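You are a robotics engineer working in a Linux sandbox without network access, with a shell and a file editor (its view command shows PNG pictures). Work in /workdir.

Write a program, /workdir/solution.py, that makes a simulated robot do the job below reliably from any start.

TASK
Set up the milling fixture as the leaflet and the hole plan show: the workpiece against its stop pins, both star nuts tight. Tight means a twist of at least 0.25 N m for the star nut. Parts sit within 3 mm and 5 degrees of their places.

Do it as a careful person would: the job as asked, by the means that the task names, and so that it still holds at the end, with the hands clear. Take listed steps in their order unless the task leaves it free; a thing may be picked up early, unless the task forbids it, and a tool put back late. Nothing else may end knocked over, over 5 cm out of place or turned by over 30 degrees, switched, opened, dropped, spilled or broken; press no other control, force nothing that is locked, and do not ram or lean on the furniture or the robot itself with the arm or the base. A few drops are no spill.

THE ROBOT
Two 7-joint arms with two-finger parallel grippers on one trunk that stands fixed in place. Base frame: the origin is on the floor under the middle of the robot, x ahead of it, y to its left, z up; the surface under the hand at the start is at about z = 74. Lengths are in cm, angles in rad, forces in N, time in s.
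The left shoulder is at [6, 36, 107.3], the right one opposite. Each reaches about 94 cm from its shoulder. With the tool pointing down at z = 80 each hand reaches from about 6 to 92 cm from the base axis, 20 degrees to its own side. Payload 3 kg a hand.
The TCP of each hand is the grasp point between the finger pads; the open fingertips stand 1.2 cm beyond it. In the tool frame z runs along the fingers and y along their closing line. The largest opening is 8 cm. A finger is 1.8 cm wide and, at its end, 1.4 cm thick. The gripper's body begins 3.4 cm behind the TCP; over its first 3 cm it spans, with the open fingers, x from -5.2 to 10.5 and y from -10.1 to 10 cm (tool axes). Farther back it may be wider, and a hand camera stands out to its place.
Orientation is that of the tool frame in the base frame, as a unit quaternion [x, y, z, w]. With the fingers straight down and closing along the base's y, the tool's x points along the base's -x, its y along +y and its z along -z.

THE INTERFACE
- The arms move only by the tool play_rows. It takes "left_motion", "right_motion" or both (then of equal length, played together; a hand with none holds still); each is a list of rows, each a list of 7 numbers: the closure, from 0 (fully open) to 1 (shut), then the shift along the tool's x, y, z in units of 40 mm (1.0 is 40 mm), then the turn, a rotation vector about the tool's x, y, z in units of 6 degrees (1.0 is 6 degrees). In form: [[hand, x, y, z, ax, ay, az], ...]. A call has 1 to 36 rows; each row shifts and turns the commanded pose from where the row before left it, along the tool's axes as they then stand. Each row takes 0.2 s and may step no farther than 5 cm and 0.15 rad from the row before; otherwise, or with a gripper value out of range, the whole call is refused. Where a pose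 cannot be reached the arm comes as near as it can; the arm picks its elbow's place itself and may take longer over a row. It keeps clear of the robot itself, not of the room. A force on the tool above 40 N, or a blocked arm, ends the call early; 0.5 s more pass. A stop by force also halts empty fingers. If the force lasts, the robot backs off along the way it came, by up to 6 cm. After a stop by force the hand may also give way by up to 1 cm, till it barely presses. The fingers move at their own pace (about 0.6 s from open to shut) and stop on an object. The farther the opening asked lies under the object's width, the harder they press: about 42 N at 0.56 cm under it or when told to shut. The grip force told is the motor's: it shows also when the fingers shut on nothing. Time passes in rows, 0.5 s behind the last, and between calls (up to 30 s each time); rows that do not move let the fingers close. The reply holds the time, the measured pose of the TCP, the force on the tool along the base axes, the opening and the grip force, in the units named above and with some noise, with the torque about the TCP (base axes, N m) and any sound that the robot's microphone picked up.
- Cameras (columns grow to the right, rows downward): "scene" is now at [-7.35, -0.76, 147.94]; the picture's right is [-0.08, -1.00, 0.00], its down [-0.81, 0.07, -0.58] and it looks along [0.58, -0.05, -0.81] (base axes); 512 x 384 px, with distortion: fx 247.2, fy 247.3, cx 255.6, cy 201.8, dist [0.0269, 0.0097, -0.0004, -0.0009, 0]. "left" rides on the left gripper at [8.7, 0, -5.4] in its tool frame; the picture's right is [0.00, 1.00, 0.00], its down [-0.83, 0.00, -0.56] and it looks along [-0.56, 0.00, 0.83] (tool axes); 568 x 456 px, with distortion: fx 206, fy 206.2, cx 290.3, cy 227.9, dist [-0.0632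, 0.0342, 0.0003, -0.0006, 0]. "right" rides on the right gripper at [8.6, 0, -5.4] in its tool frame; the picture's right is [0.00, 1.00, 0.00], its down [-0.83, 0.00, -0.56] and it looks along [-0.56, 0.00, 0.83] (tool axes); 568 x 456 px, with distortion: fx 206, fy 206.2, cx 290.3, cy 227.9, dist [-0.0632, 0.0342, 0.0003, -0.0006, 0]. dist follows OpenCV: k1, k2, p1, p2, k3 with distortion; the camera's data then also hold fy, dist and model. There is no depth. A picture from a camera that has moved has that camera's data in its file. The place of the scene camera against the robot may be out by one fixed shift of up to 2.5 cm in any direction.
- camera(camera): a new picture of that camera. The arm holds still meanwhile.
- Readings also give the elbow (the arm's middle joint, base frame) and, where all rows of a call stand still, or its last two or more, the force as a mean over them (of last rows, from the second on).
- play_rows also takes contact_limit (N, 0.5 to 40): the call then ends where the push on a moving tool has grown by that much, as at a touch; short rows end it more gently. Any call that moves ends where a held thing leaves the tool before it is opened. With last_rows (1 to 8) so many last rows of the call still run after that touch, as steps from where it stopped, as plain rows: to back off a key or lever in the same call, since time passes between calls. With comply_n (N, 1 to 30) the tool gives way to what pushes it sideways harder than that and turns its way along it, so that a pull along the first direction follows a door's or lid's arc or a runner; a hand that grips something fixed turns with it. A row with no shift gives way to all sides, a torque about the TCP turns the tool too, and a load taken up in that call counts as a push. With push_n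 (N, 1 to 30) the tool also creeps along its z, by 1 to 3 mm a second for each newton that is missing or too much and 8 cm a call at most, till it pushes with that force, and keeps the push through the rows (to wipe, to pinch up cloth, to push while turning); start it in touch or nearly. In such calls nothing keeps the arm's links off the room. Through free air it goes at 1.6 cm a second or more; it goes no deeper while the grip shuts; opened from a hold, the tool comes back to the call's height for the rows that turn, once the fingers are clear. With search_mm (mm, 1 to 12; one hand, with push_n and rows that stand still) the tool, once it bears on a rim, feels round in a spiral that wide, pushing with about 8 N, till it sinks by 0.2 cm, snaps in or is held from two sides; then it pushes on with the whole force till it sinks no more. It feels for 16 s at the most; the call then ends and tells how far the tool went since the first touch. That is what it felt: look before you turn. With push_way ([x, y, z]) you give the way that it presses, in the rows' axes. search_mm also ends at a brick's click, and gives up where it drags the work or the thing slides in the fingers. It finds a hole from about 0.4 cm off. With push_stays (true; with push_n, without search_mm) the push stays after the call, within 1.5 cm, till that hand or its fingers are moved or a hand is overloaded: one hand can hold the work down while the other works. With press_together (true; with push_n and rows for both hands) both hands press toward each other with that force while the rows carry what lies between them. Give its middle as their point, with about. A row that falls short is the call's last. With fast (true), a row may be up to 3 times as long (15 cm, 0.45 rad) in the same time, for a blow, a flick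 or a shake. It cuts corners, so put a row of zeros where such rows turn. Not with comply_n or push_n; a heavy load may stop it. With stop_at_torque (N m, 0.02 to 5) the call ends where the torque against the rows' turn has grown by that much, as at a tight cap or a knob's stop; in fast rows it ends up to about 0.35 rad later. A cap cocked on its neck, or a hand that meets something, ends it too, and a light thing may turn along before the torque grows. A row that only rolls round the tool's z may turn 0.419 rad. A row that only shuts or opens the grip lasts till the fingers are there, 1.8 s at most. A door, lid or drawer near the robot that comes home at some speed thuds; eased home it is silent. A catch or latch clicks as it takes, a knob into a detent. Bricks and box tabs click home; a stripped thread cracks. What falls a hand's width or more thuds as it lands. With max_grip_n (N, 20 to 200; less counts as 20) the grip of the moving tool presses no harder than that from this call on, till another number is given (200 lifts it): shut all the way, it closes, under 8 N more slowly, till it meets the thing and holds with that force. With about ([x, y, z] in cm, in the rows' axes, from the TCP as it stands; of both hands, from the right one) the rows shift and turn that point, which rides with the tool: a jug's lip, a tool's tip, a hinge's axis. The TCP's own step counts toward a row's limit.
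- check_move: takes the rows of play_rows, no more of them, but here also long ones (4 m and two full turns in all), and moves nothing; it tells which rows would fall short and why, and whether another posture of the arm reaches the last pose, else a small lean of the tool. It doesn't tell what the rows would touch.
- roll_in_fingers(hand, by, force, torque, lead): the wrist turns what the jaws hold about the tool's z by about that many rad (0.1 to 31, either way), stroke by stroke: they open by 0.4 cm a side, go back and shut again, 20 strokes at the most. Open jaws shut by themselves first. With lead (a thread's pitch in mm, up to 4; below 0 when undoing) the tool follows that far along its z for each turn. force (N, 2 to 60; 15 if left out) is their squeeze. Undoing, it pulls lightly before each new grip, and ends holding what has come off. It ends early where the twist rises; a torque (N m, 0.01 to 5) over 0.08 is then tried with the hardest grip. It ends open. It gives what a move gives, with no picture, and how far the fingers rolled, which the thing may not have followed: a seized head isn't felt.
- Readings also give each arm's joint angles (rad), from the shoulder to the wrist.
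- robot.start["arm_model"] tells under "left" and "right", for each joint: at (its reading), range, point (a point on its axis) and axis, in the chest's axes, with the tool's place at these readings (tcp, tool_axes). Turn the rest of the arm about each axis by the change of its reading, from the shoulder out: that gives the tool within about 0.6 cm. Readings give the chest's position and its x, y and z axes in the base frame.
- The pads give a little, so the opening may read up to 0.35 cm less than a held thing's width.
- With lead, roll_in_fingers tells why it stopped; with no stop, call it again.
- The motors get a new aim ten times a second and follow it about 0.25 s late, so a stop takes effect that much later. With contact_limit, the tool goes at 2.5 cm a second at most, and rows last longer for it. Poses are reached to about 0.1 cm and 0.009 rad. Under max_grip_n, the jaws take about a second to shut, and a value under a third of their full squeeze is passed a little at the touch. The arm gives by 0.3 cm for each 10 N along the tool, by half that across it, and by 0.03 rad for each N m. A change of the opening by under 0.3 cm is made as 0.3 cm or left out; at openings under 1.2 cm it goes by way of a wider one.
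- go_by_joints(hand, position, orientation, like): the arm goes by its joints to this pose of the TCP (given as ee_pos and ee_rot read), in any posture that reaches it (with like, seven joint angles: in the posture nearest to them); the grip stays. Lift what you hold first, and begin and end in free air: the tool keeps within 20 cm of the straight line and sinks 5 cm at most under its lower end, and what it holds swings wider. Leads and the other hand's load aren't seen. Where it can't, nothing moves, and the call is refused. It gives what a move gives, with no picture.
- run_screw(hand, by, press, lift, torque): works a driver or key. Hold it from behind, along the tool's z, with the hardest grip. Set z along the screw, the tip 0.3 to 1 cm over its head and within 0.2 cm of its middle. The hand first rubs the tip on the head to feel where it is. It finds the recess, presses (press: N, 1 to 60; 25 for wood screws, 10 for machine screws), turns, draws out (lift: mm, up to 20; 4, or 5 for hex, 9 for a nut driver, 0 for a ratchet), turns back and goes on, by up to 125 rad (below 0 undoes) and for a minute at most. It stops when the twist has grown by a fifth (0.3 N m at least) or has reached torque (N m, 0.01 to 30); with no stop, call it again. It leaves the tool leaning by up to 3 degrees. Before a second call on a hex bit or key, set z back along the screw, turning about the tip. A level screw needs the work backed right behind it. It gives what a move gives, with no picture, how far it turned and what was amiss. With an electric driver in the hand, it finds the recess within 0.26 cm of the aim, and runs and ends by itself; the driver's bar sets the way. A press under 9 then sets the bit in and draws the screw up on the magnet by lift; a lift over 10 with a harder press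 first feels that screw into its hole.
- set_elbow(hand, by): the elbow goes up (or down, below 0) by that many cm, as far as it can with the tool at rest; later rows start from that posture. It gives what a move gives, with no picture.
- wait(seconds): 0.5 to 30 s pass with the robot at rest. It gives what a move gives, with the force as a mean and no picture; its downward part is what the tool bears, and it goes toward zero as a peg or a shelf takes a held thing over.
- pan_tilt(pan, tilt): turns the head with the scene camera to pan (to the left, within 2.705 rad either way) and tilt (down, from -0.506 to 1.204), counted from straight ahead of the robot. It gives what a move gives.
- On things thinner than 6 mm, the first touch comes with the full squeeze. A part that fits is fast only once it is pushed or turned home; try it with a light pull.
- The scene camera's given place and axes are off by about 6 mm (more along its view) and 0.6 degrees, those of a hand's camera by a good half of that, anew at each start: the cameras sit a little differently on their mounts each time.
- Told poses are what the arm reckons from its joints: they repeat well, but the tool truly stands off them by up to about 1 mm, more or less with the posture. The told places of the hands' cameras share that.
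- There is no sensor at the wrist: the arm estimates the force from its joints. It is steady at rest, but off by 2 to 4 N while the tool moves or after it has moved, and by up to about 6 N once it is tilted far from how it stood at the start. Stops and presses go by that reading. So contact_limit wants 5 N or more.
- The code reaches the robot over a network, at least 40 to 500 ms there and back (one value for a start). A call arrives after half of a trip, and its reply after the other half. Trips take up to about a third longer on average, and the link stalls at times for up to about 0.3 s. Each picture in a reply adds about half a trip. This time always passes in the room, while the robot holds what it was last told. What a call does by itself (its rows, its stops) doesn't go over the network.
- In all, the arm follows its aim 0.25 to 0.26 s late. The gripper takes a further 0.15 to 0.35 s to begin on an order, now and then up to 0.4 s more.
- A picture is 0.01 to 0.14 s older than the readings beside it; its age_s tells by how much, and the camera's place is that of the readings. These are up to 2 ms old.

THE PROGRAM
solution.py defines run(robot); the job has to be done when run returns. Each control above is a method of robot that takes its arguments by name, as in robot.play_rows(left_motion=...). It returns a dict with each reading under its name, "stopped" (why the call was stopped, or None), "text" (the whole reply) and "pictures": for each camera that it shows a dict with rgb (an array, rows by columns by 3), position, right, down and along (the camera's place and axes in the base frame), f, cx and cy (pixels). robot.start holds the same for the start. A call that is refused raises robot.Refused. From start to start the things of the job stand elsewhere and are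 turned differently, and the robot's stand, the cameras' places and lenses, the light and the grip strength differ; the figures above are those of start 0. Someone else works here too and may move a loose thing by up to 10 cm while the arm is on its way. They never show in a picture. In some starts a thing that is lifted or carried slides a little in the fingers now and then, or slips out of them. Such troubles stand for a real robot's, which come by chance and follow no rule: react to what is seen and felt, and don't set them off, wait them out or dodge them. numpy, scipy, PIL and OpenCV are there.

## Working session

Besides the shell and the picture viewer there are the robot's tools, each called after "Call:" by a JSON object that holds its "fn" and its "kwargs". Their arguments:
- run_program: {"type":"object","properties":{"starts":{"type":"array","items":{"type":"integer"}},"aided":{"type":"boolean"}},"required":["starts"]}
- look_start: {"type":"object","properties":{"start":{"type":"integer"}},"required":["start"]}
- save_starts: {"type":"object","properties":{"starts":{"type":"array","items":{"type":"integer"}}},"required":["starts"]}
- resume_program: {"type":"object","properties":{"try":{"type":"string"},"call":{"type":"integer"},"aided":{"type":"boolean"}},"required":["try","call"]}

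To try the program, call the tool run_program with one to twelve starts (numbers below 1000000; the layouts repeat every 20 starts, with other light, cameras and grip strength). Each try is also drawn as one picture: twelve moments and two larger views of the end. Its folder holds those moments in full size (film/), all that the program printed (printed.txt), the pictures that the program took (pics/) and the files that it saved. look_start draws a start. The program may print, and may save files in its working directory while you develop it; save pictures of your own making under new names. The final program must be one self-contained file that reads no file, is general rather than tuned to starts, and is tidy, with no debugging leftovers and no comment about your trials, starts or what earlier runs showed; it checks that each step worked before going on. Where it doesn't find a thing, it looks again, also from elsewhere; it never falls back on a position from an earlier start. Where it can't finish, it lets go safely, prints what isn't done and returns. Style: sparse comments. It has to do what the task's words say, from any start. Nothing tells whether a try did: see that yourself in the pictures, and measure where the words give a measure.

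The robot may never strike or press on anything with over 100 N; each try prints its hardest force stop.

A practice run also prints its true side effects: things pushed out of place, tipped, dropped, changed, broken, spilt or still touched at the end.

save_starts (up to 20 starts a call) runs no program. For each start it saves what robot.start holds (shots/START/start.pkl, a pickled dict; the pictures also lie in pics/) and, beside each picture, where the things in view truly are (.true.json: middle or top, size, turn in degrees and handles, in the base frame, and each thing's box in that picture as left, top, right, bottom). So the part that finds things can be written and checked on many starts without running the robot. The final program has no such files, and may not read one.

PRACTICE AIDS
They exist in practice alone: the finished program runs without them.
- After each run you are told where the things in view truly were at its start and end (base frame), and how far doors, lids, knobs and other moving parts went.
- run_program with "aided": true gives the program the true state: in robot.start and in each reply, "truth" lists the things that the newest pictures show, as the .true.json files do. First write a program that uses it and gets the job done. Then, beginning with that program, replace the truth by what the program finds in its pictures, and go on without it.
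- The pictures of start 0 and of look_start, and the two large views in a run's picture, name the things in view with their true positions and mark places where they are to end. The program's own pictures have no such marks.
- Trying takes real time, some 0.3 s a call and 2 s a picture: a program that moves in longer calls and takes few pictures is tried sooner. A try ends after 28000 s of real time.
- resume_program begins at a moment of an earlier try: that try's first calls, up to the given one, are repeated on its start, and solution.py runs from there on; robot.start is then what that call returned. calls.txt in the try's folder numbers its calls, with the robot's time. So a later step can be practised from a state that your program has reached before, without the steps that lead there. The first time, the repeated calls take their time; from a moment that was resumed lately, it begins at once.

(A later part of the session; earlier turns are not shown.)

```bash
cd /workdir; grep -v '^          ' runs/010_start2/log.txt | cut -c1-260 | head -75; echo; grep -v '^          ' runs/010_start8/log.txt | cut -c1-260 | tail -22; grep -A17 -m1 update runs/010_start2/log.txt | cut -c1-100 | grep -i work; tail -1 runs/010_start2/log.txt
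```

```text
  56.5   update (#0 #1 #2 #3 #4 #5 #6 #7 #8 #9 #10 #11 #12 #13 #14 #15 #16 #17) True 
  56.5   get_bearings [55.40 -0.07 76.16] ([0.38 0.11 -0.56 -0.00 0.00 0.01] [0.02 0.03 0.06] [4.99 0.10 -0.25]) ([0.26 0.04 0.28 -0.01 0.00 -0.00] [-0.02 -0.03 -0.06] [5.04 0.09 -0.25])
  56.5 > install <rest pad [55.40 5.93 74.66] t0 h-90 s0.00>
  56.5 > pick left <rest pad [61.72 20.60 73.97] t0 h0 s0.74r> grip([-0.78 0.00 3.04] c0.25 True) <rest pad [61.72 20.60 73.97] t0 h0 s0.00> 2.16
  78.6   track (#18) <rest pad [61.73 20.55 73.97] t0 h-0 s0.71r>
  84.2   track (#18 #19) <rest pad [61.76 20.57 73.97] t0 h-0 s0.73r>
  85.5   shut_on R(y-0 l14) 1.67 <rest pad [-0.86 -0.00 3.00] t166 h180 s0.00> <rest pad [-0.98 -0.02 3.00] t164 h180 s0.69>
  85.5 > lower left <rest pad [55.40 5.93 74.66] t0 h-60 s0.00> 1.50 True
  88.5   slide #21 [-0.06 -0.04 0.02] -0.32 0.77
  88.5   drift #21 [-0.00 -0.03 0.02]
  92.6   slide #22 [-0.11 -0.02 0.01] 1.05 0.70
  92.6   drift #22 [0.03 -0.00 0.03]
  98.5      play_rows left {contact_limit:7.00} (55.41 6.06 77.86) (2.00 0.20 -1.10) w 1.67 stopped in row 10 (left hand): the force on the tool changed
  98.5   lower <rest pad [55.45 5.93 74.68] t0 h-60 s0.00> R(y-60 l14) q (0.13 0.72 0.46 1.89 -0.55 0.89 -0.11)
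 102.2   drift #23 [0.00 -0.00 0.01]
 102.2   deliver True <rest pad [55.39 5.89 74.67] t0 h-60 s0.80>
 102.2 > install <rest pad [52.40 -0.07 74.66] t0 h-90 s0.00>
 102.2 > pick left <rest pad [36.09 -3.71 74.00] t0 h-3 s0.67r> grip([0.00 0.00 2.95] c0.00 True) <rest pad [36.09 -3.71 74.00] t0 h-75 s0.00> 3.00
 104.7   track (#24) <rest pad [36.12 -3.74 74.00] t0 h-3 s0.63r>
 109.5   track (#24 #25) <rest pad [36.13 -3.74 74.00] t0 h-3 s0.68r>
 110.8   shut_on R(y-75 l0) 1.69 <rest pad [-0.06 0.00 2.96] t180 h180 s0.00> <rest pad [0.19 -0.02 2.89] t174 h180 s0.63>
 110.8 > lower left <rest pad [52.40 -0.07 74.66] t0 h-75 s0.00> 1.50 True
 113.1   slide #27 [0.06 -0.01 -0.04] 0.84 0.68
 113.1   drift #27 [0.00 0.04 0.03]
 117.2   slide #28 [-0.01 -0.00 -0.04] 0.00 0.70
 117.2   drift #28 [0.02 0.01 0.04]
 121.0      play_rows left {contact_limit:7.00} (52.45 0.00 77.71) (1.60 0.20 0.00) w 1.69 stopped in row 11 (left hand): the force on the tool changed
 121.0   lower <rest pad [52.44 -0.08 74.70] t0 h-75 s0.00> R(y-75 l0) q (0.13 0.70 0.51 2.02 -0.61 0.58 -0.25)
 124.5   drift #29 [0.01 -0.00 0.04]
 124.5   deliver True <rest pad [52.40 -0.08 74.71] t0 h-75 s0.77>
 124.5 > install <rest pad [55.40 -6.07 74.66] t0 h-90 s0.00>
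 124.5 > pick left <rest pad [36.18 30.74 74.01] t0 h-1 s0.68r> grip([-0.78 0.00 3.04] c0.25 True) <rest pad [36.18 30.74 74.01] t0 h-30 s0.00> 2.41
 127.4   track (#30) <rest pad [36.22 30.74 74.01] t0 h-1 s0.72r>
 131.9   track (#30 #31) <rest pad [36.23 30.73 74.01] t0 h-2 s0.78r>
 133.2   shut_on R(y-30 l15) 1.69 <rest pad [-0.76 -0.00 3.06] t165 h180 s0.00> <rest pad [-0.89 -0.05 3.09] t164 h180 s0.68>
 133.2 > lower left <rest pad [55.40 -6.07 74.66] t0 h60 s0.00> 1.50 True
 136.9   slide #33 [-0.07 0.04 0.00] 0.08 0.64
 136.9   drift #33 [0.01 0.02 0.01]
 141.1   slide #34 [-0.01 0.04 0.15] -0.17 0.69
 141.1   drift #34 [-0.01 0.01 0.01]
 145.6      play_rows left {contact_limit:7.00} (55.49 -5.97 78.00) (0.60 1.60 0.10) w 1.67 stopped in row 11 (left hand): the force on the tool changed
 145.6   lower <rest pad [55.45 -6.04 74.79] t0 h60 s0.00> R(y60 l15) q (0.24 0.80 0.45 1.82 -0.11 0.57 1.70)
 149.4   drift #35 [-0.00 0.03 0.01]
 149.4   deliver True <rest pad [55.39 -6.02 74.67] t0 h60 s0.76>
 149.4 > install <stop pin [52.40 8.93 74.66] t0 h-90 s0.00>
 149.4 > pick left <stop pin [69.94 31.35 73.96] t0 h1 s0.55r> grip([0.00 0.00 4.10] c0.10 True) <stop pin [69.94 31.35 73.96] t0 h15 s0.00> 3.00
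 154.0   track (#36) <stop pin [69.97 31.39 73.96] t0 h1 s0.63r>
 161.4   track (#36 #37) <stop pin [69.99 31.39 73.97] t0 h-3 s0.61r>
 162.7   shut_on R(y15 l0) 2.01 <stop pin [-0.08 0.00 4.06] t180 h-180 s0.00> <stop pin [-0.12 -0.01 4.07] t180 h-180 s0.45>
 162.7 > lower left <stop pin [52.40 8.93 74.66] t0 h0 s0.00> 1.50 True
 165.7   slide #39 [0.12 -0.02 0.09] -0.89 0.70
 165.7   drift #39 [-0.03 -0.00 -0.02]
 169.9   slide #40 [0.07 0.00 0.08] -0.71 0.51
 169.9   drift #40 [0.02 0.02 0.01]
 174.0      play_rows left {contact_limit:7.00} (52.37 8.98 78.94) (1.10 -0.70 -0.50) w 2.01 stopped in row 9 (left hand): the force on the tool changed 
 174.0   lower <stop pin [52.42 8.96 74.82] t0 h-0 s0.00> R(y-0 l0) q (0.01 0.55 0.46 2.22 -0.53 0.48 0.90)
 177.4   drift #41 [0.01 -0.02 -0.01]
 177.4   deliver True <stop pin [52.41 8.91 74.66] t0 h-0 s0.50>
 177.4 > install <stop pin [58.40 5.94 74.66] t0 h-90 s0.00>
 177.4 > pick left <stop pin [43.17 33.25 73.99] t0 h1 s0.57r> grip([-0.89 0.00 3.47] c0.25 True) <stop pin [43.17 33.25 73.99] t0 h30 s0.00> 3.00
 180.3   track (#42) <stop pin [43.21 33.27 73.99] t0 h0 s0.51r>
 185.1   track (#42 #43) <stop pin [43.26 33.31 74.01] t0 h0 s0.42r>
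 186.4   shut_on R(y30 l14) 2.01 <stop pin [-0.93 0.00 3.47] t166 h-180 s0.00> <stop pin [-0.93 0.00 3.43] t165 h-180 s0.07>
 186.4 > lower left <stop pin [58.40 5.94 74.66] t0 h0 s0.00> 1.50 True
 189.4   slide #45 [0.13 -0.03 -0.09] -2.10 0.00
 189.4   drift #45 [-0.03 -0.07 -0.00]
 193.8   slide #46 [0.03 -0.04 0.02] -0.01 0.22
 193.8   drift #46 [0.02 -0.02 0.00]
 200.0      play_rows left {contact_limit:7.00} (58.44 6.00 78.32) (2.00 1.90 0.40) w 2.01 stopped in row 11 (left hand): the force on the tool changed
 200.0   lower <stop pin [58.46 5.96 74.68] t0 h-0 s0.00> R(y-0 l14) q (-0.02 0.81 0.56 1.78 -0.37 0.91 0.70)
 204.1   drift #47 [0.00 -0.01 -0.00]
 204.1   deliver True <stop pin [58.38 5.91 74.66] t0 h-1 s0.52>
 204.1 > install <stop pin [58.40 -6.06 74.66] t0 h-90 s0.00>
 204.1 > pick left <stop pin [37.02 22.29 74.00] t0 h-2 s0.60r> grip([-0.89 0.00 3.47] c0.25 True) <stop pin [37.02 22.29 74.00] t0 h-30 s0.00> 2.28
 207.0   track (#48) <stop pin [37.05 22.23 73.99] t0 h-2 s0.46r>

  90.3   shut_on R(y-0 l14) 1.68 <rest pad [-0.78 -0.00 2.93] t166 h180 s0.00> <rest pad [-0.92 0.04 2.96] t164 h180 s0.64>
  90.3 > lower left <rest pad [42.45 4.58 79.58] t0 h-60 s0.00> 1.50 True
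  93.5   slide #21 [0.01 -0.02 0.03] -0.04 0.77
  93.5   drift #21 [0.02 -0.00 0.03]
  97.7   slide #22 [-0.20 0.00 0.13] 4.42 0.44
  97.7   drift #22 [0.04 -0.00 0.02]
 101.2      play_rows left {contact_limit:7.00} (42.55 5.96 78.27) (-0.10 -0.50 1.80) w 1.68 stopped in row 8 (left hand): the force on the tool changed 
 110.5      play_rows left {push_n:8.00 search_mm:3.50 push_way:(-0.25 -0.00 0.97)} (42.49 5.87 77.75) (3.50 0.70 2.60) w 1.68 stopped in row 2 (left hand): it sank and bears again, or is the left tool went since the first touch:[-0.07, -0.02, -0.07]
 110.5   lower <rest pad [42.49 4.43 79.54] t0 h-63 s0.00> R(y-63 l14) q (0.16 0.52 0.51 2.27 -0.57 0.71 0.04)
 114.3   drift #23 [0.03 0.00 0.01]
 114.3   deliver True <rest pad [42.47 4.55 79.59] t0 h-60 s0.79>
 114.3 > install <rest pad [39.46 -1.42 79.58] t0 h-90 s0.00>
 114.3 > pick right <rest pad [71.64 -66.37 79.52] t4 h-1 s0.32> grip([0.00 0.00 2.95] c0.00 True) <rest pad [71.64 -66.37 79.52] t4 h-51 s0.00> 0.28
 121.7      play_rows right {} (65.21 -65.44 96.32) (-5.20 -2.30 2.70) w 8.01 stopped in row 12 (right hand): the force on the tool passed stops so far:1, the hardest at 40 N
!! the right arm did not get through; trying again
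 122.5      play_rows right {} (65.21 -65.46 96.33) (-6.40 -1.10 2.50) w 8.01  stops so far:1, the hardest at 40 N
 122.5 > hunt right [65.25 -64.04 91.49]
 125.1      play_rows right {} (64.03 -69.68 98.88) (-0.40 1.70 0.70) w 8.01  stops so far:1, the hardest at 40 N
 127.8      play_rows right {} (62.62 -65.76 97.98) (-0.40 0.50 0.20) w 8.01 stopped in row 10 (right hand): the force on the tool passed stops so far:2, the hardest at 40 N
!! Stopped: the right arm did not get through. Not done: rest pad B5, rest pad C7, stop pin B2, stop pin D3, stop pin D7, workpiece C5, heel post C1, heel post C9, strap clamp C2, strap clamp C8, washer C2, washer C8, star nut C2, star nut C8, tool setter A8, 
 131.0      play_rows right {} (30.00 -53.21 106.49) (-0.80 0.20 0.40) w 8.01  stops so far:2, the hardest at 40 N
 131.0 END cpu 37.99
          <workpiece [42.48 -30.65 73.94] t0 h72 s0.67r> 
 881.9 END cpu 166.43
```

View /workdir/runs/010_start8/film.png

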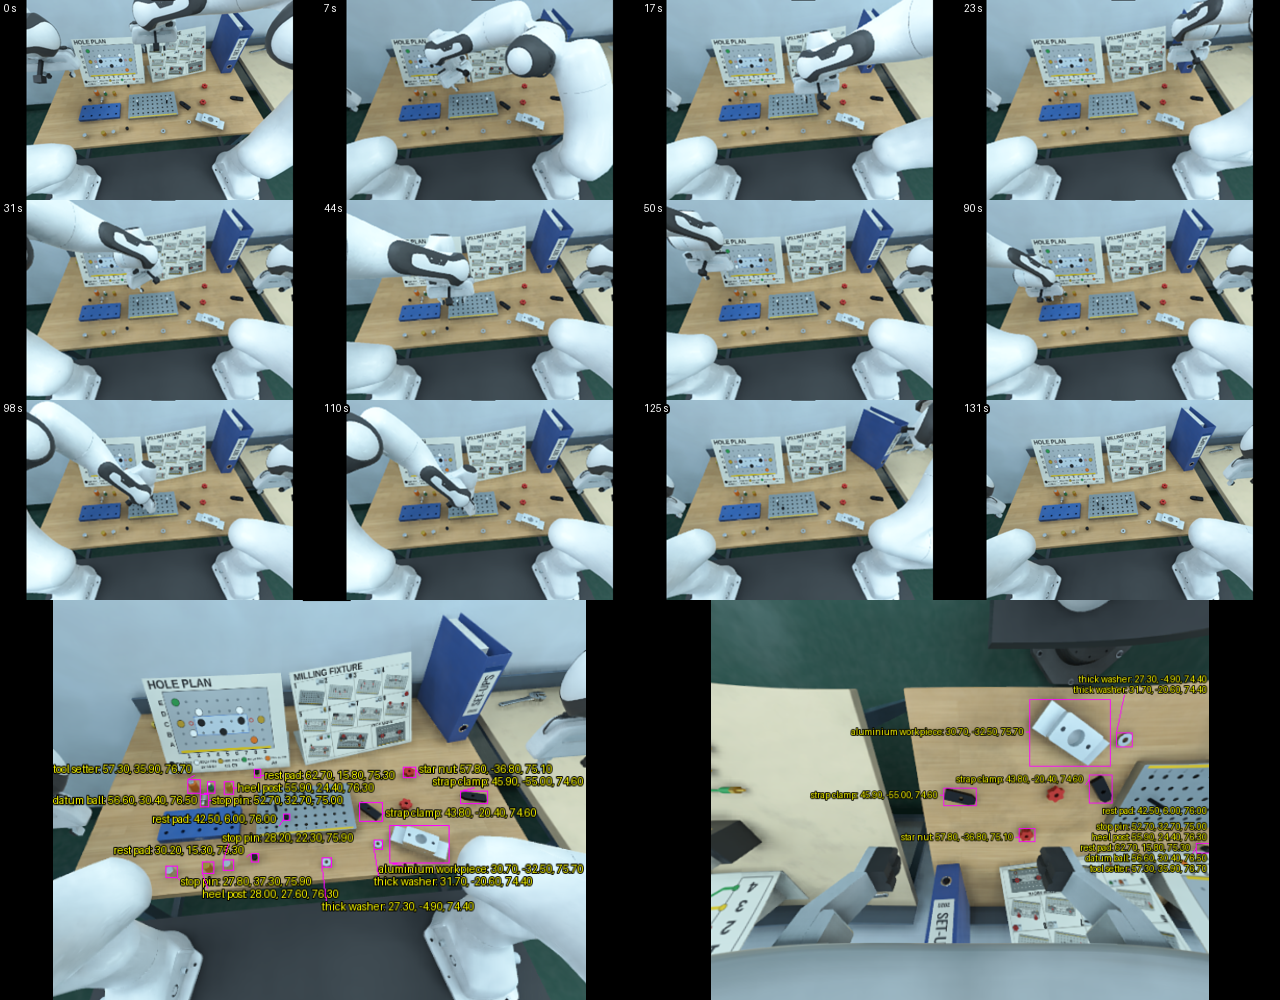

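```bash
cd /workdir && ls -la . src dev runs && cat build.sh && wc -l src/*.py
```

```text
.:
total 116
drwxr-xr-x 10 agent agent  4096 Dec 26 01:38 .
drwxr-xr-x 22 root  root   4096 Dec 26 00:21 ..
drwxr-xr-x  2 agent agent  4096 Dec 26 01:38 __pycache__
-rwxr-xr-x  1 agent agent   147 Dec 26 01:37 build.sh
drwxr-xr-x  2 agent agent  4096 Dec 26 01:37 dev
drwxr-xr-x  2 agent agent  4096 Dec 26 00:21 pics
drwxr-xr-x 14 agent agent  4096 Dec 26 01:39 runs
drwxr-xr-x 22 agent agent  4096 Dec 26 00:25 shots
-rw-r--r--  1 agent agent 69137 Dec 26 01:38 solution.py
drwxr-xr-x  2 agent agent  4096 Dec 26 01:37 src
drwxr-xr-x  3 agent agent  4096 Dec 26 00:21 start0
drwxr-xr-x  2 agent agent  4096 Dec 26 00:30 v

dev:
total 108
drwxr-xr-x  2 agent agent 4096 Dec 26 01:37 .
drwxr-xr-x 10 agent agent 4096 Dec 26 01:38 ..
-rw-r--r--  1 agent agent 2040 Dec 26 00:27 base.py
-rw-r--r--  1 agent agent  995 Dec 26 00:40 calib.py
-rw-r--r--  1 agent agent 1601 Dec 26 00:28 cam.py
-rw-r--r--  1 agent agent  741 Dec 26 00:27 e1.py
-rw-r--r--  1 agent agent 1429 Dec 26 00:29 e2.py
-rw-r--r--  1 agent agent  789 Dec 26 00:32 e3.py
-rw-r--r--  1 agent agent 1729 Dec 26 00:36 e4.py
-rw-r--r--  1 agent agent 4000 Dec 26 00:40 e5.py
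-rw-r--r--  1 agent agent 4720 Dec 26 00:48 e6.py
-rw-r--r--  1 agent agent 1003 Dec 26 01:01 e7.py
-rw-r--r--  1 agent agent 2309 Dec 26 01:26 load.py
-rw-r--r--  1 agent agent  862 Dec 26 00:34 o1.py
-rw-r--r--  1 agent agent 2415 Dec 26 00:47 o2.py
-rw-r--r--  1 agent agent  622 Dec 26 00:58 show.py
-rw-r--r--  1 agent agent  243 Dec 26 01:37 stop_after.py
-rw-r--r--  1 agent agent  427 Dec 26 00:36 t1.py
-rw-r--r--  1 agent agent 1345 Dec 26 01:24 t10.py
-rw-r--r--  1 agent agent 1720 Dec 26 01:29 t11.py
-rw-r--r--  1 agent agent 1456 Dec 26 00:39 t2.py
-rw-r--r--  1 agent agent  556 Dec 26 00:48 t3.py
-rw-r--r--  1 agent agent 1471 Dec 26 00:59 t4.py
-rw-r--r--  1 agent agent 1588 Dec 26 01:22 t8.py
-rw-r--r--  1 agent agent 2308 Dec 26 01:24 t9.py
-rw-r--r--  1 agent agent 3971 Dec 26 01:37 trace.py

runs:
total 56
drwxr-xr-x 14 agent agent 4096 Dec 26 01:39 .
drwxr-xr-x 10 agent agent 4096 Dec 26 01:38 ..
drwxr-xr-x  3 agent agent 4096 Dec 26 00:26 002_start8
drwxr-xr-x  4 agent agent 4096 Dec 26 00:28 003_start0
drwxr-xr-x  4 agent agent 4096 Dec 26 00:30 004_start0
drwxr-xr-x  4 agent agent 4096 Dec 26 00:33 005_start0
drwxr-xr-x  4 agent agent 4096 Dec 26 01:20 006_start1
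drwxr-xr-x  4 agent agent 4096 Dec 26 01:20 006_start3
drwxr-xr-x  4 agent agent 4096 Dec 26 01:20 006_start8
drwxr-xr-x  4 agent agent 4096 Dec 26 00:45 007_start0
drwxr-xr-x  4 agent agent 4096 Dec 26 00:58 008_start0
drwxr-xr-x  4 agent agent 4096 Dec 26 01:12 009_start0
drwxr-xr-x  4 agent agent 4096 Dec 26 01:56 010_start2
drwxr-xr-x  4 agent agent 4096 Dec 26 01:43 010_start8

src:
total 84
drwxr-xr-x  2 agent agent  4096 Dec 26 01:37 .
drwxr-xr-x 10 agent agent  4096 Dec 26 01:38 ..
-rw-r--r--  1 agent agent  2045 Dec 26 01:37 a_geom.py
-rw-r--r--  1 agent agent  7777 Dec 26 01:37 b_view.py
-rw-r--r--  1 agent agent 12128 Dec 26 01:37 c_parts.py
-rw-r--r--  1 agent agent  3836 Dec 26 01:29 c_search.py
-rw-r--r--  1 agent agent  7887 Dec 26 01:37 d_bench.py
-rw-r--r--  1 agent agent  8477 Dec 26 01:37 e_arm.py
-rw-r--r--  1 agent agent  4464 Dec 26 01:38 f_plan.py
-rw-r--r--  1 agent agent 18552 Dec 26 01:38 g_job.py
#!/bin/sh
# usage: build.sh [extra dev files]
cd /workdir; cat src/*.py "$@" > solution.py; python3 -m py_compile solution.py && wc -l solution.py
   82 src/a_geom.py
  165 src/b_view.py
  225 src/c_parts.py
   70 src/c_search.py
  140 src/d_bench.py
  191 src/e_arm.py
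   97 src/f_plan.py
  397 src/g_job.py
 1367 total
```

```bash
cd /workdir && cat src/a_geom.py src/b_view.py
```

```text
import math

import cv2
import numpy as np
from scipy import ndimage
from scipy.optimize import least_squares
from scipy.spatial import cKDTree
from scipy.spatial.transform import Rotation

DOWN = np.diag([-1.0, 1.0, -1.0])
UP = np.array([0.0, 0.0, 1.0])
TIP = 1.2

PITCH = 3.0
HOLE_R = 0.52
PLATE_HALF = np.array([15.0, 9.0])
PLATE_THICK = 2.2
STAND_THICK = 2.0
SHANK = 1.5
STUDS = ("C2", "C8")
STUD_TOP = 6.0
GRID = np.array([[(c - 4) * PITCH, (r - 2) * PITCH, 0.0] for r in range(5) for c in range(9)])


def rot(v):
    return cv2.Rodrigues(np.array(v, float))[0]


def rotvec(R):
    return Rotation.from_matrix(R).as_rotvec()


def rz(a):
    return rot([0, 0, a])


def ry(a):
    return rot([0, a, 0])


def norm(v):
    return np.linalg.norm(v, axis=-1)


def unit(v):
    return v / np.maximum(norm(v), 1e-9)[..., None]


def wrap(a, period=2 * math.pi):
    return (a + period / 2) % period - period / 2


def swing(a, b):
    """Rotation vector of the shortest turn from direction a to direction b."""
    axis = np.cross(a, b)
    return unit(axis) * math.atan2(norm(axis), a @ b)


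def heading(R):
    return math.atan2(R[1, 0], R[0, 0])


def tool_frame(yaw, lean=0.0):
    """Fingers down; a positive lean lifts the camera's side."""
    return rz(yaw) @ ry(lean) @ DOWN


def sample(img, uv):
    """Bilinear samples of a picture at points of any shape."""
    flat = np.asarray(uv, np.float32).reshape(-1, 2)
    grid = np.vstack([flat, np.zeros((256 - len(flat) % 256, 2), np.float32)]).reshape(-1, 256, 2)
    out = cv2.remap(img, grid, None, cv2.INTER_LINEAR, borderMode=cv2.BORDER_REPLICATE)
    return out.reshape(-1, *img.shape[2:])[:len(flat)].reshape(uv.shape[:-1] + img.shape[2:])


def lattice(low, high, step, z=0.0):
    x, y = np.meshgrid(np.arange(low[0], high[0], step), np.arange(low[1], high[1], step), indexing="ij")
    return np.stack([x, y, np.full_like(x, z)], -1)


def corners(low, high):
    return np.array([[x, y, z] for x in (low[0], high[0]) for y in (low[1], high[1]) for z in (low[2], high[2])])


# Brightness, red against green and blue against green, as logarithms relative to the table's wood: (low, high).
COLOURS = {
    "wood": ((-0.9, 0.5), (-0.14, 0.14), (-0.18, 0.12)),
    "black": ((-4.0, -0.55), (-0.45, 0.0), (0.05, 0.65)),
    "silver": ((-0.35, 2.0), (-0.42, -0.06), (0.18, 0.55)),
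    "gold": ((-0.9, 0.5), (-0.15, 0.2), (-1.2, -0.26)),
    "red": ((-1.5, 0.3), (0.5, 1.6), (0.08, 0.6)),
    "orange": ((-1.3, 0.3), (0.26, 1.1), (-1.0, -0.02)),
    "green": ((-1.5, 0.3), (-1.8, -0.36), (-0.6, 0.12)),
    "blue": ((-1.5, 0.3), (-1.2, -0.45), (0.62, 1.6)),
}
TONES = np.array([[1 / 3, 1, 0], [1 / 3, -1, -1], [1 / 3, 0, 1]], np.float32)


class View:
    """One picture with its camera; mount is the correction of the told camera pose."""

    def __init__(self, pic, mount=np.zeros(6)):
        self.rgb = cv2.GaussianBlur(np.asarray(pic["rgb"], np.float32) + 8, (0, 0), 0.6)
        self.told_p = np.array(pic["position"], float)
        self.told_R = Rotation.from_matrix(np.array([pic["right"], pic["down"], pic["along"]], float).T).as_matrix()
        self.focal = np.array([pic["f"], pic.get("fy", pic["f"])])
        self.centre = np.array([pic["cx"], pic["cy"]])
        self.dist = np.array(pic.get("dist", np.zeros(5)), float)
        self.clear = np.zeros(self.rgb.shape[:2], np.uint8)
        self.clear[4:-4, 4:-4] = 255
        self.wood = np.zeros(3)
        self.set_mount(mount)

    def set_mount(self, mount):
        self.p = self.told_p + self.told_R @ mount[:3]
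        self.R = self.told_R @ rot(mount[3:6])

    def project(self, P):
        q = (P - self.p) @ self.R
        z = np.maximum(q[..., 2], 0.3)
        x, y = q[..., 0] / z, q[..., 1] / z
        r = np.minimum(x * x + y * y, 9.0)
        k1, k2, p1, p2, k3 = self.dist
        g = 1 + r * (k1 + r * (k2 + r * k3))
        u = x * g + 2 * p1 * x * y + p2 * (r + 2 * x * x)
        v = y * g + 2 * p2 * x * y + p1 * (r + 2 * y * y)
        return np.stack([u, v], -1) * self.focal + self.centre

    def sees(self, uv):
        return sample(self.clear, uv) == 255

    def scale(self, P):
        """Pixels for each cm at a point."""
        return self.focal[0] / max((P - self.p) @ self.R[:, 2], 3.0)

    def mask_hand(self, p, R, width):
        """Blanks out the camera's own gripper."""
        w = width / 2
        pad = corners((-0.9, w + 0.1, -0.5), (0.9, w + 1.5, TIP - 0.15))
        finger = np.vstack([corners((-0.9, w + 0.1, -0.5), (0.9, w + 1.6, -0.5)), corners((-1.1, w + 0.3, -3.4), (1.1, w + 2.7, -2.3))])
        for block in (pad, pad * [1, -1, 1], finger, finger * [1, -1, 1]):
            cv2.fillConvexPoly(self.clear, cv2.convexHull(self.project(p + block @ R.T).round().astype(np.int32)), 0)
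        self.clear[int(self.project(p + R @ [2.1, 0, -3.2])[1]):] = 0

    def tone(self, uv):
        return np.log(sample(self.rgb, uv)) @ TONES

    def match(self, uv, colour):
        """How well these pixels match a colour, from 0 to 1."""
        tone, (low, high) = self.tone(uv) - self.wood, np.transpose(COLOURS[colour])
        return np.clip((np.minimum(tone - low, high - tone) * [4, 10, 10]).min(-1) + 0.7, 0, 1)


def wood_tone(views, z):
    """The commonest warm tone on the table."""
    spots = lattice((25, -60), (80, 55), 1.0, z)
    tones = np.vstack([v.tone(uv)[v.sees(uv)] for v in views for uv in [v.project(spots)]])
    return np.median(tones[tones[:, 1] - tones[:, 2] > 0.2], axis=0)


def overhead(views, colour, spots):
    """A colour's share at these points of the room, and the number of views that show each."""
    total, count = np.zeros(spots.shape[:-1]), np.zeros(spots.shape[:-1])
    for view in views:
        uv = view.project(spots)
        seen = view.sees(uv)
        total[seen] += view.match(uv[seen], colour)
        count += seen
    return total / np.maximum(count, 1), count


def find_grid(view, z):
    """Rough middle and turn of the hole grid."""
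    spots = lattice((20, -45), (95, 45), 1 / 6, z)
    uv = view.project(spots)
    grey = sample(np.log(view.rgb).mean(-1), uv)
    dark = cv2.morphologyEx(grey, cv2.MORPH_CLOSE, cv2.getStructuringElement(cv2.MORPH_ELLIPSE, (11, 11))) - grey
    dark = cv2.GaussianBlur(dark, (0, 0), 1.5) * view.sees(uv)
    pts = spots[(dark == ndimage.maximum_filter(dark, 9)) & (dark > 0.2)][:, :2]
    if len(pts) < 20:
        return None
    best = (29, None, None)
    for i, j in cKDTree(pts).query_pairs(1.1 * PITCH):
        d = pts[j] - pts[i]
        q = (pts - pts[i]) @ rz(wrap(math.atan2(d[1], d[0]), math.pi / 2))[:2, :2] / PITCH
        k = np.round(q)
        A = np.c_[k, np.ones(len(k))]
        on = (np.abs(q - k).max(1) < 0.2) & (np.abs(k).max(1) <= 2)
        if norm(d) < 0.9 * PITCH or on.sum() < 12:
            continue
        for _ in range(3):
            M = np.linalg.lstsq(A[on], pts[on], rcond=None)[0]
            on = (norm(A @ M - pts) < 0.45) & (np.abs(k).max(1) <= 8)
        votes = np.zeros((17, 17))
        votes[k[on, 0].astype(int) + 8, k[on, 1].astype(int) + 8] = 1
        for shape, along in (((5, 9), 1), ((9, 5), 0)):
            total = ndimage.uniform_filter(votes, shape, mode="constant") * len(GRID)
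            a, b = np.unravel_index(total.argmax(), total.shape)
            if total[a, b] > best[0] + 0.5:
                best = (total[a, b], np.array([a - 8, b - 8, 1]) @ M, math.atan2(M[along, 1], M[along, 0]))
    if best[1] is None:
        return None
    middle, yaw = np.append(best[1], z), best[2]
    stripe = np.array([[u, -8.35, 0] for u in range(-12, 13, 2)])
    blue = [np.median(view.tone(view.project(middle + stripe @ rz(a).T))[:, 2]) for a in (yaw, yaw + math.pi)]
    return middle, wrap(yaw + math.pi * (blue[1] < blue[0]))


def hole_centres(view, middle, R, reach):
    """Indices and pixels of the holes whose rims are clean circles."""
    a = np.linspace(0, 2 * math.pi, 32, endpoint=False)
    spokes = np.stack([np.cos(a), np.sin(a), 0 * a], -1)
    A = np.c_[spokes[:, :2], np.ones(len(a))]
    grey, centre = view.rgb.mean(-1), GRID.copy()
    for span in (reach, 0.25, 0.2):
        r = np.linspace(max(HOLE_R - span, 0.05), HOLE_R + span, 31)
        uv = view.project(middle + (centre[:, None, None] + spokes[None, :, None] * r[:, None]) @ R.T)
        profile = sample(grey, uv)
        rise = np.maximum(np.diff(profile, axis=-1), 0) ** 2 + 1e-6
        edge = (rise * (r[1:] + r[:-1]) / 2).sum(-1) / rise.sum(-1)
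        fit = edge @ np.linalg.pinv(A).T
        centre[:, :2] += fit[:, :2]
    step = np.log(profile[..., -3:].mean(-1) / profile[..., :3].mean(-1))
    good = ((edge - fit @ A.T).std(1) < 0.035) & (step.min(1) > 0.15) & (np.abs(fit[:, 2] - HOLE_R) < 0.1) & view.sees(uv).all((1, 2))
    return np.flatnonzero(good), view.project(middle + centre[good] @ R.T)


def calibrate(views, middle, yaw):
    """Bundle adjustment on the holes: the camera's mount, and the plate's middle and turn."""
    def misfit(x):
        for view in views:
            view.set_mount(x[:6])
        errors = [(v.project(x[6:9] + GRID[k] @ rz(x[9]).T) - uv).ravel() for v, (k, uv) in zip(views, holes)]
        return np.concatenate(errors + [x[:6] / [2, 2, 2, 0.03, 0.03, 0.03]])

    holes = []
    for view in views:
        own, turn = find_grid(view, middle[2]) or (middle, yaw)
        holes.append(hole_centres(view, middle + wrap(own - middle, PITCH), rz(yaw + wrap(turn - yaw, math.pi / 2)), 0.4))
    x = np.r_[np.zeros(6), middle, yaw]
    for _ in range(3):
        x = least_squares(misfit, x, loss="soft_l1", f_scale=0.5).x
        errors = misfit(x)
        holes = [hole_centres(view, x[6:9], rz(x[9]), 0.3) for view in views]
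    if sum(len(k) > 12 for k, _ in holes) < 3 or np.median(np.abs(errors)) > 0.5:
        return None
    return x[:6], x[6:9], x[9]
```

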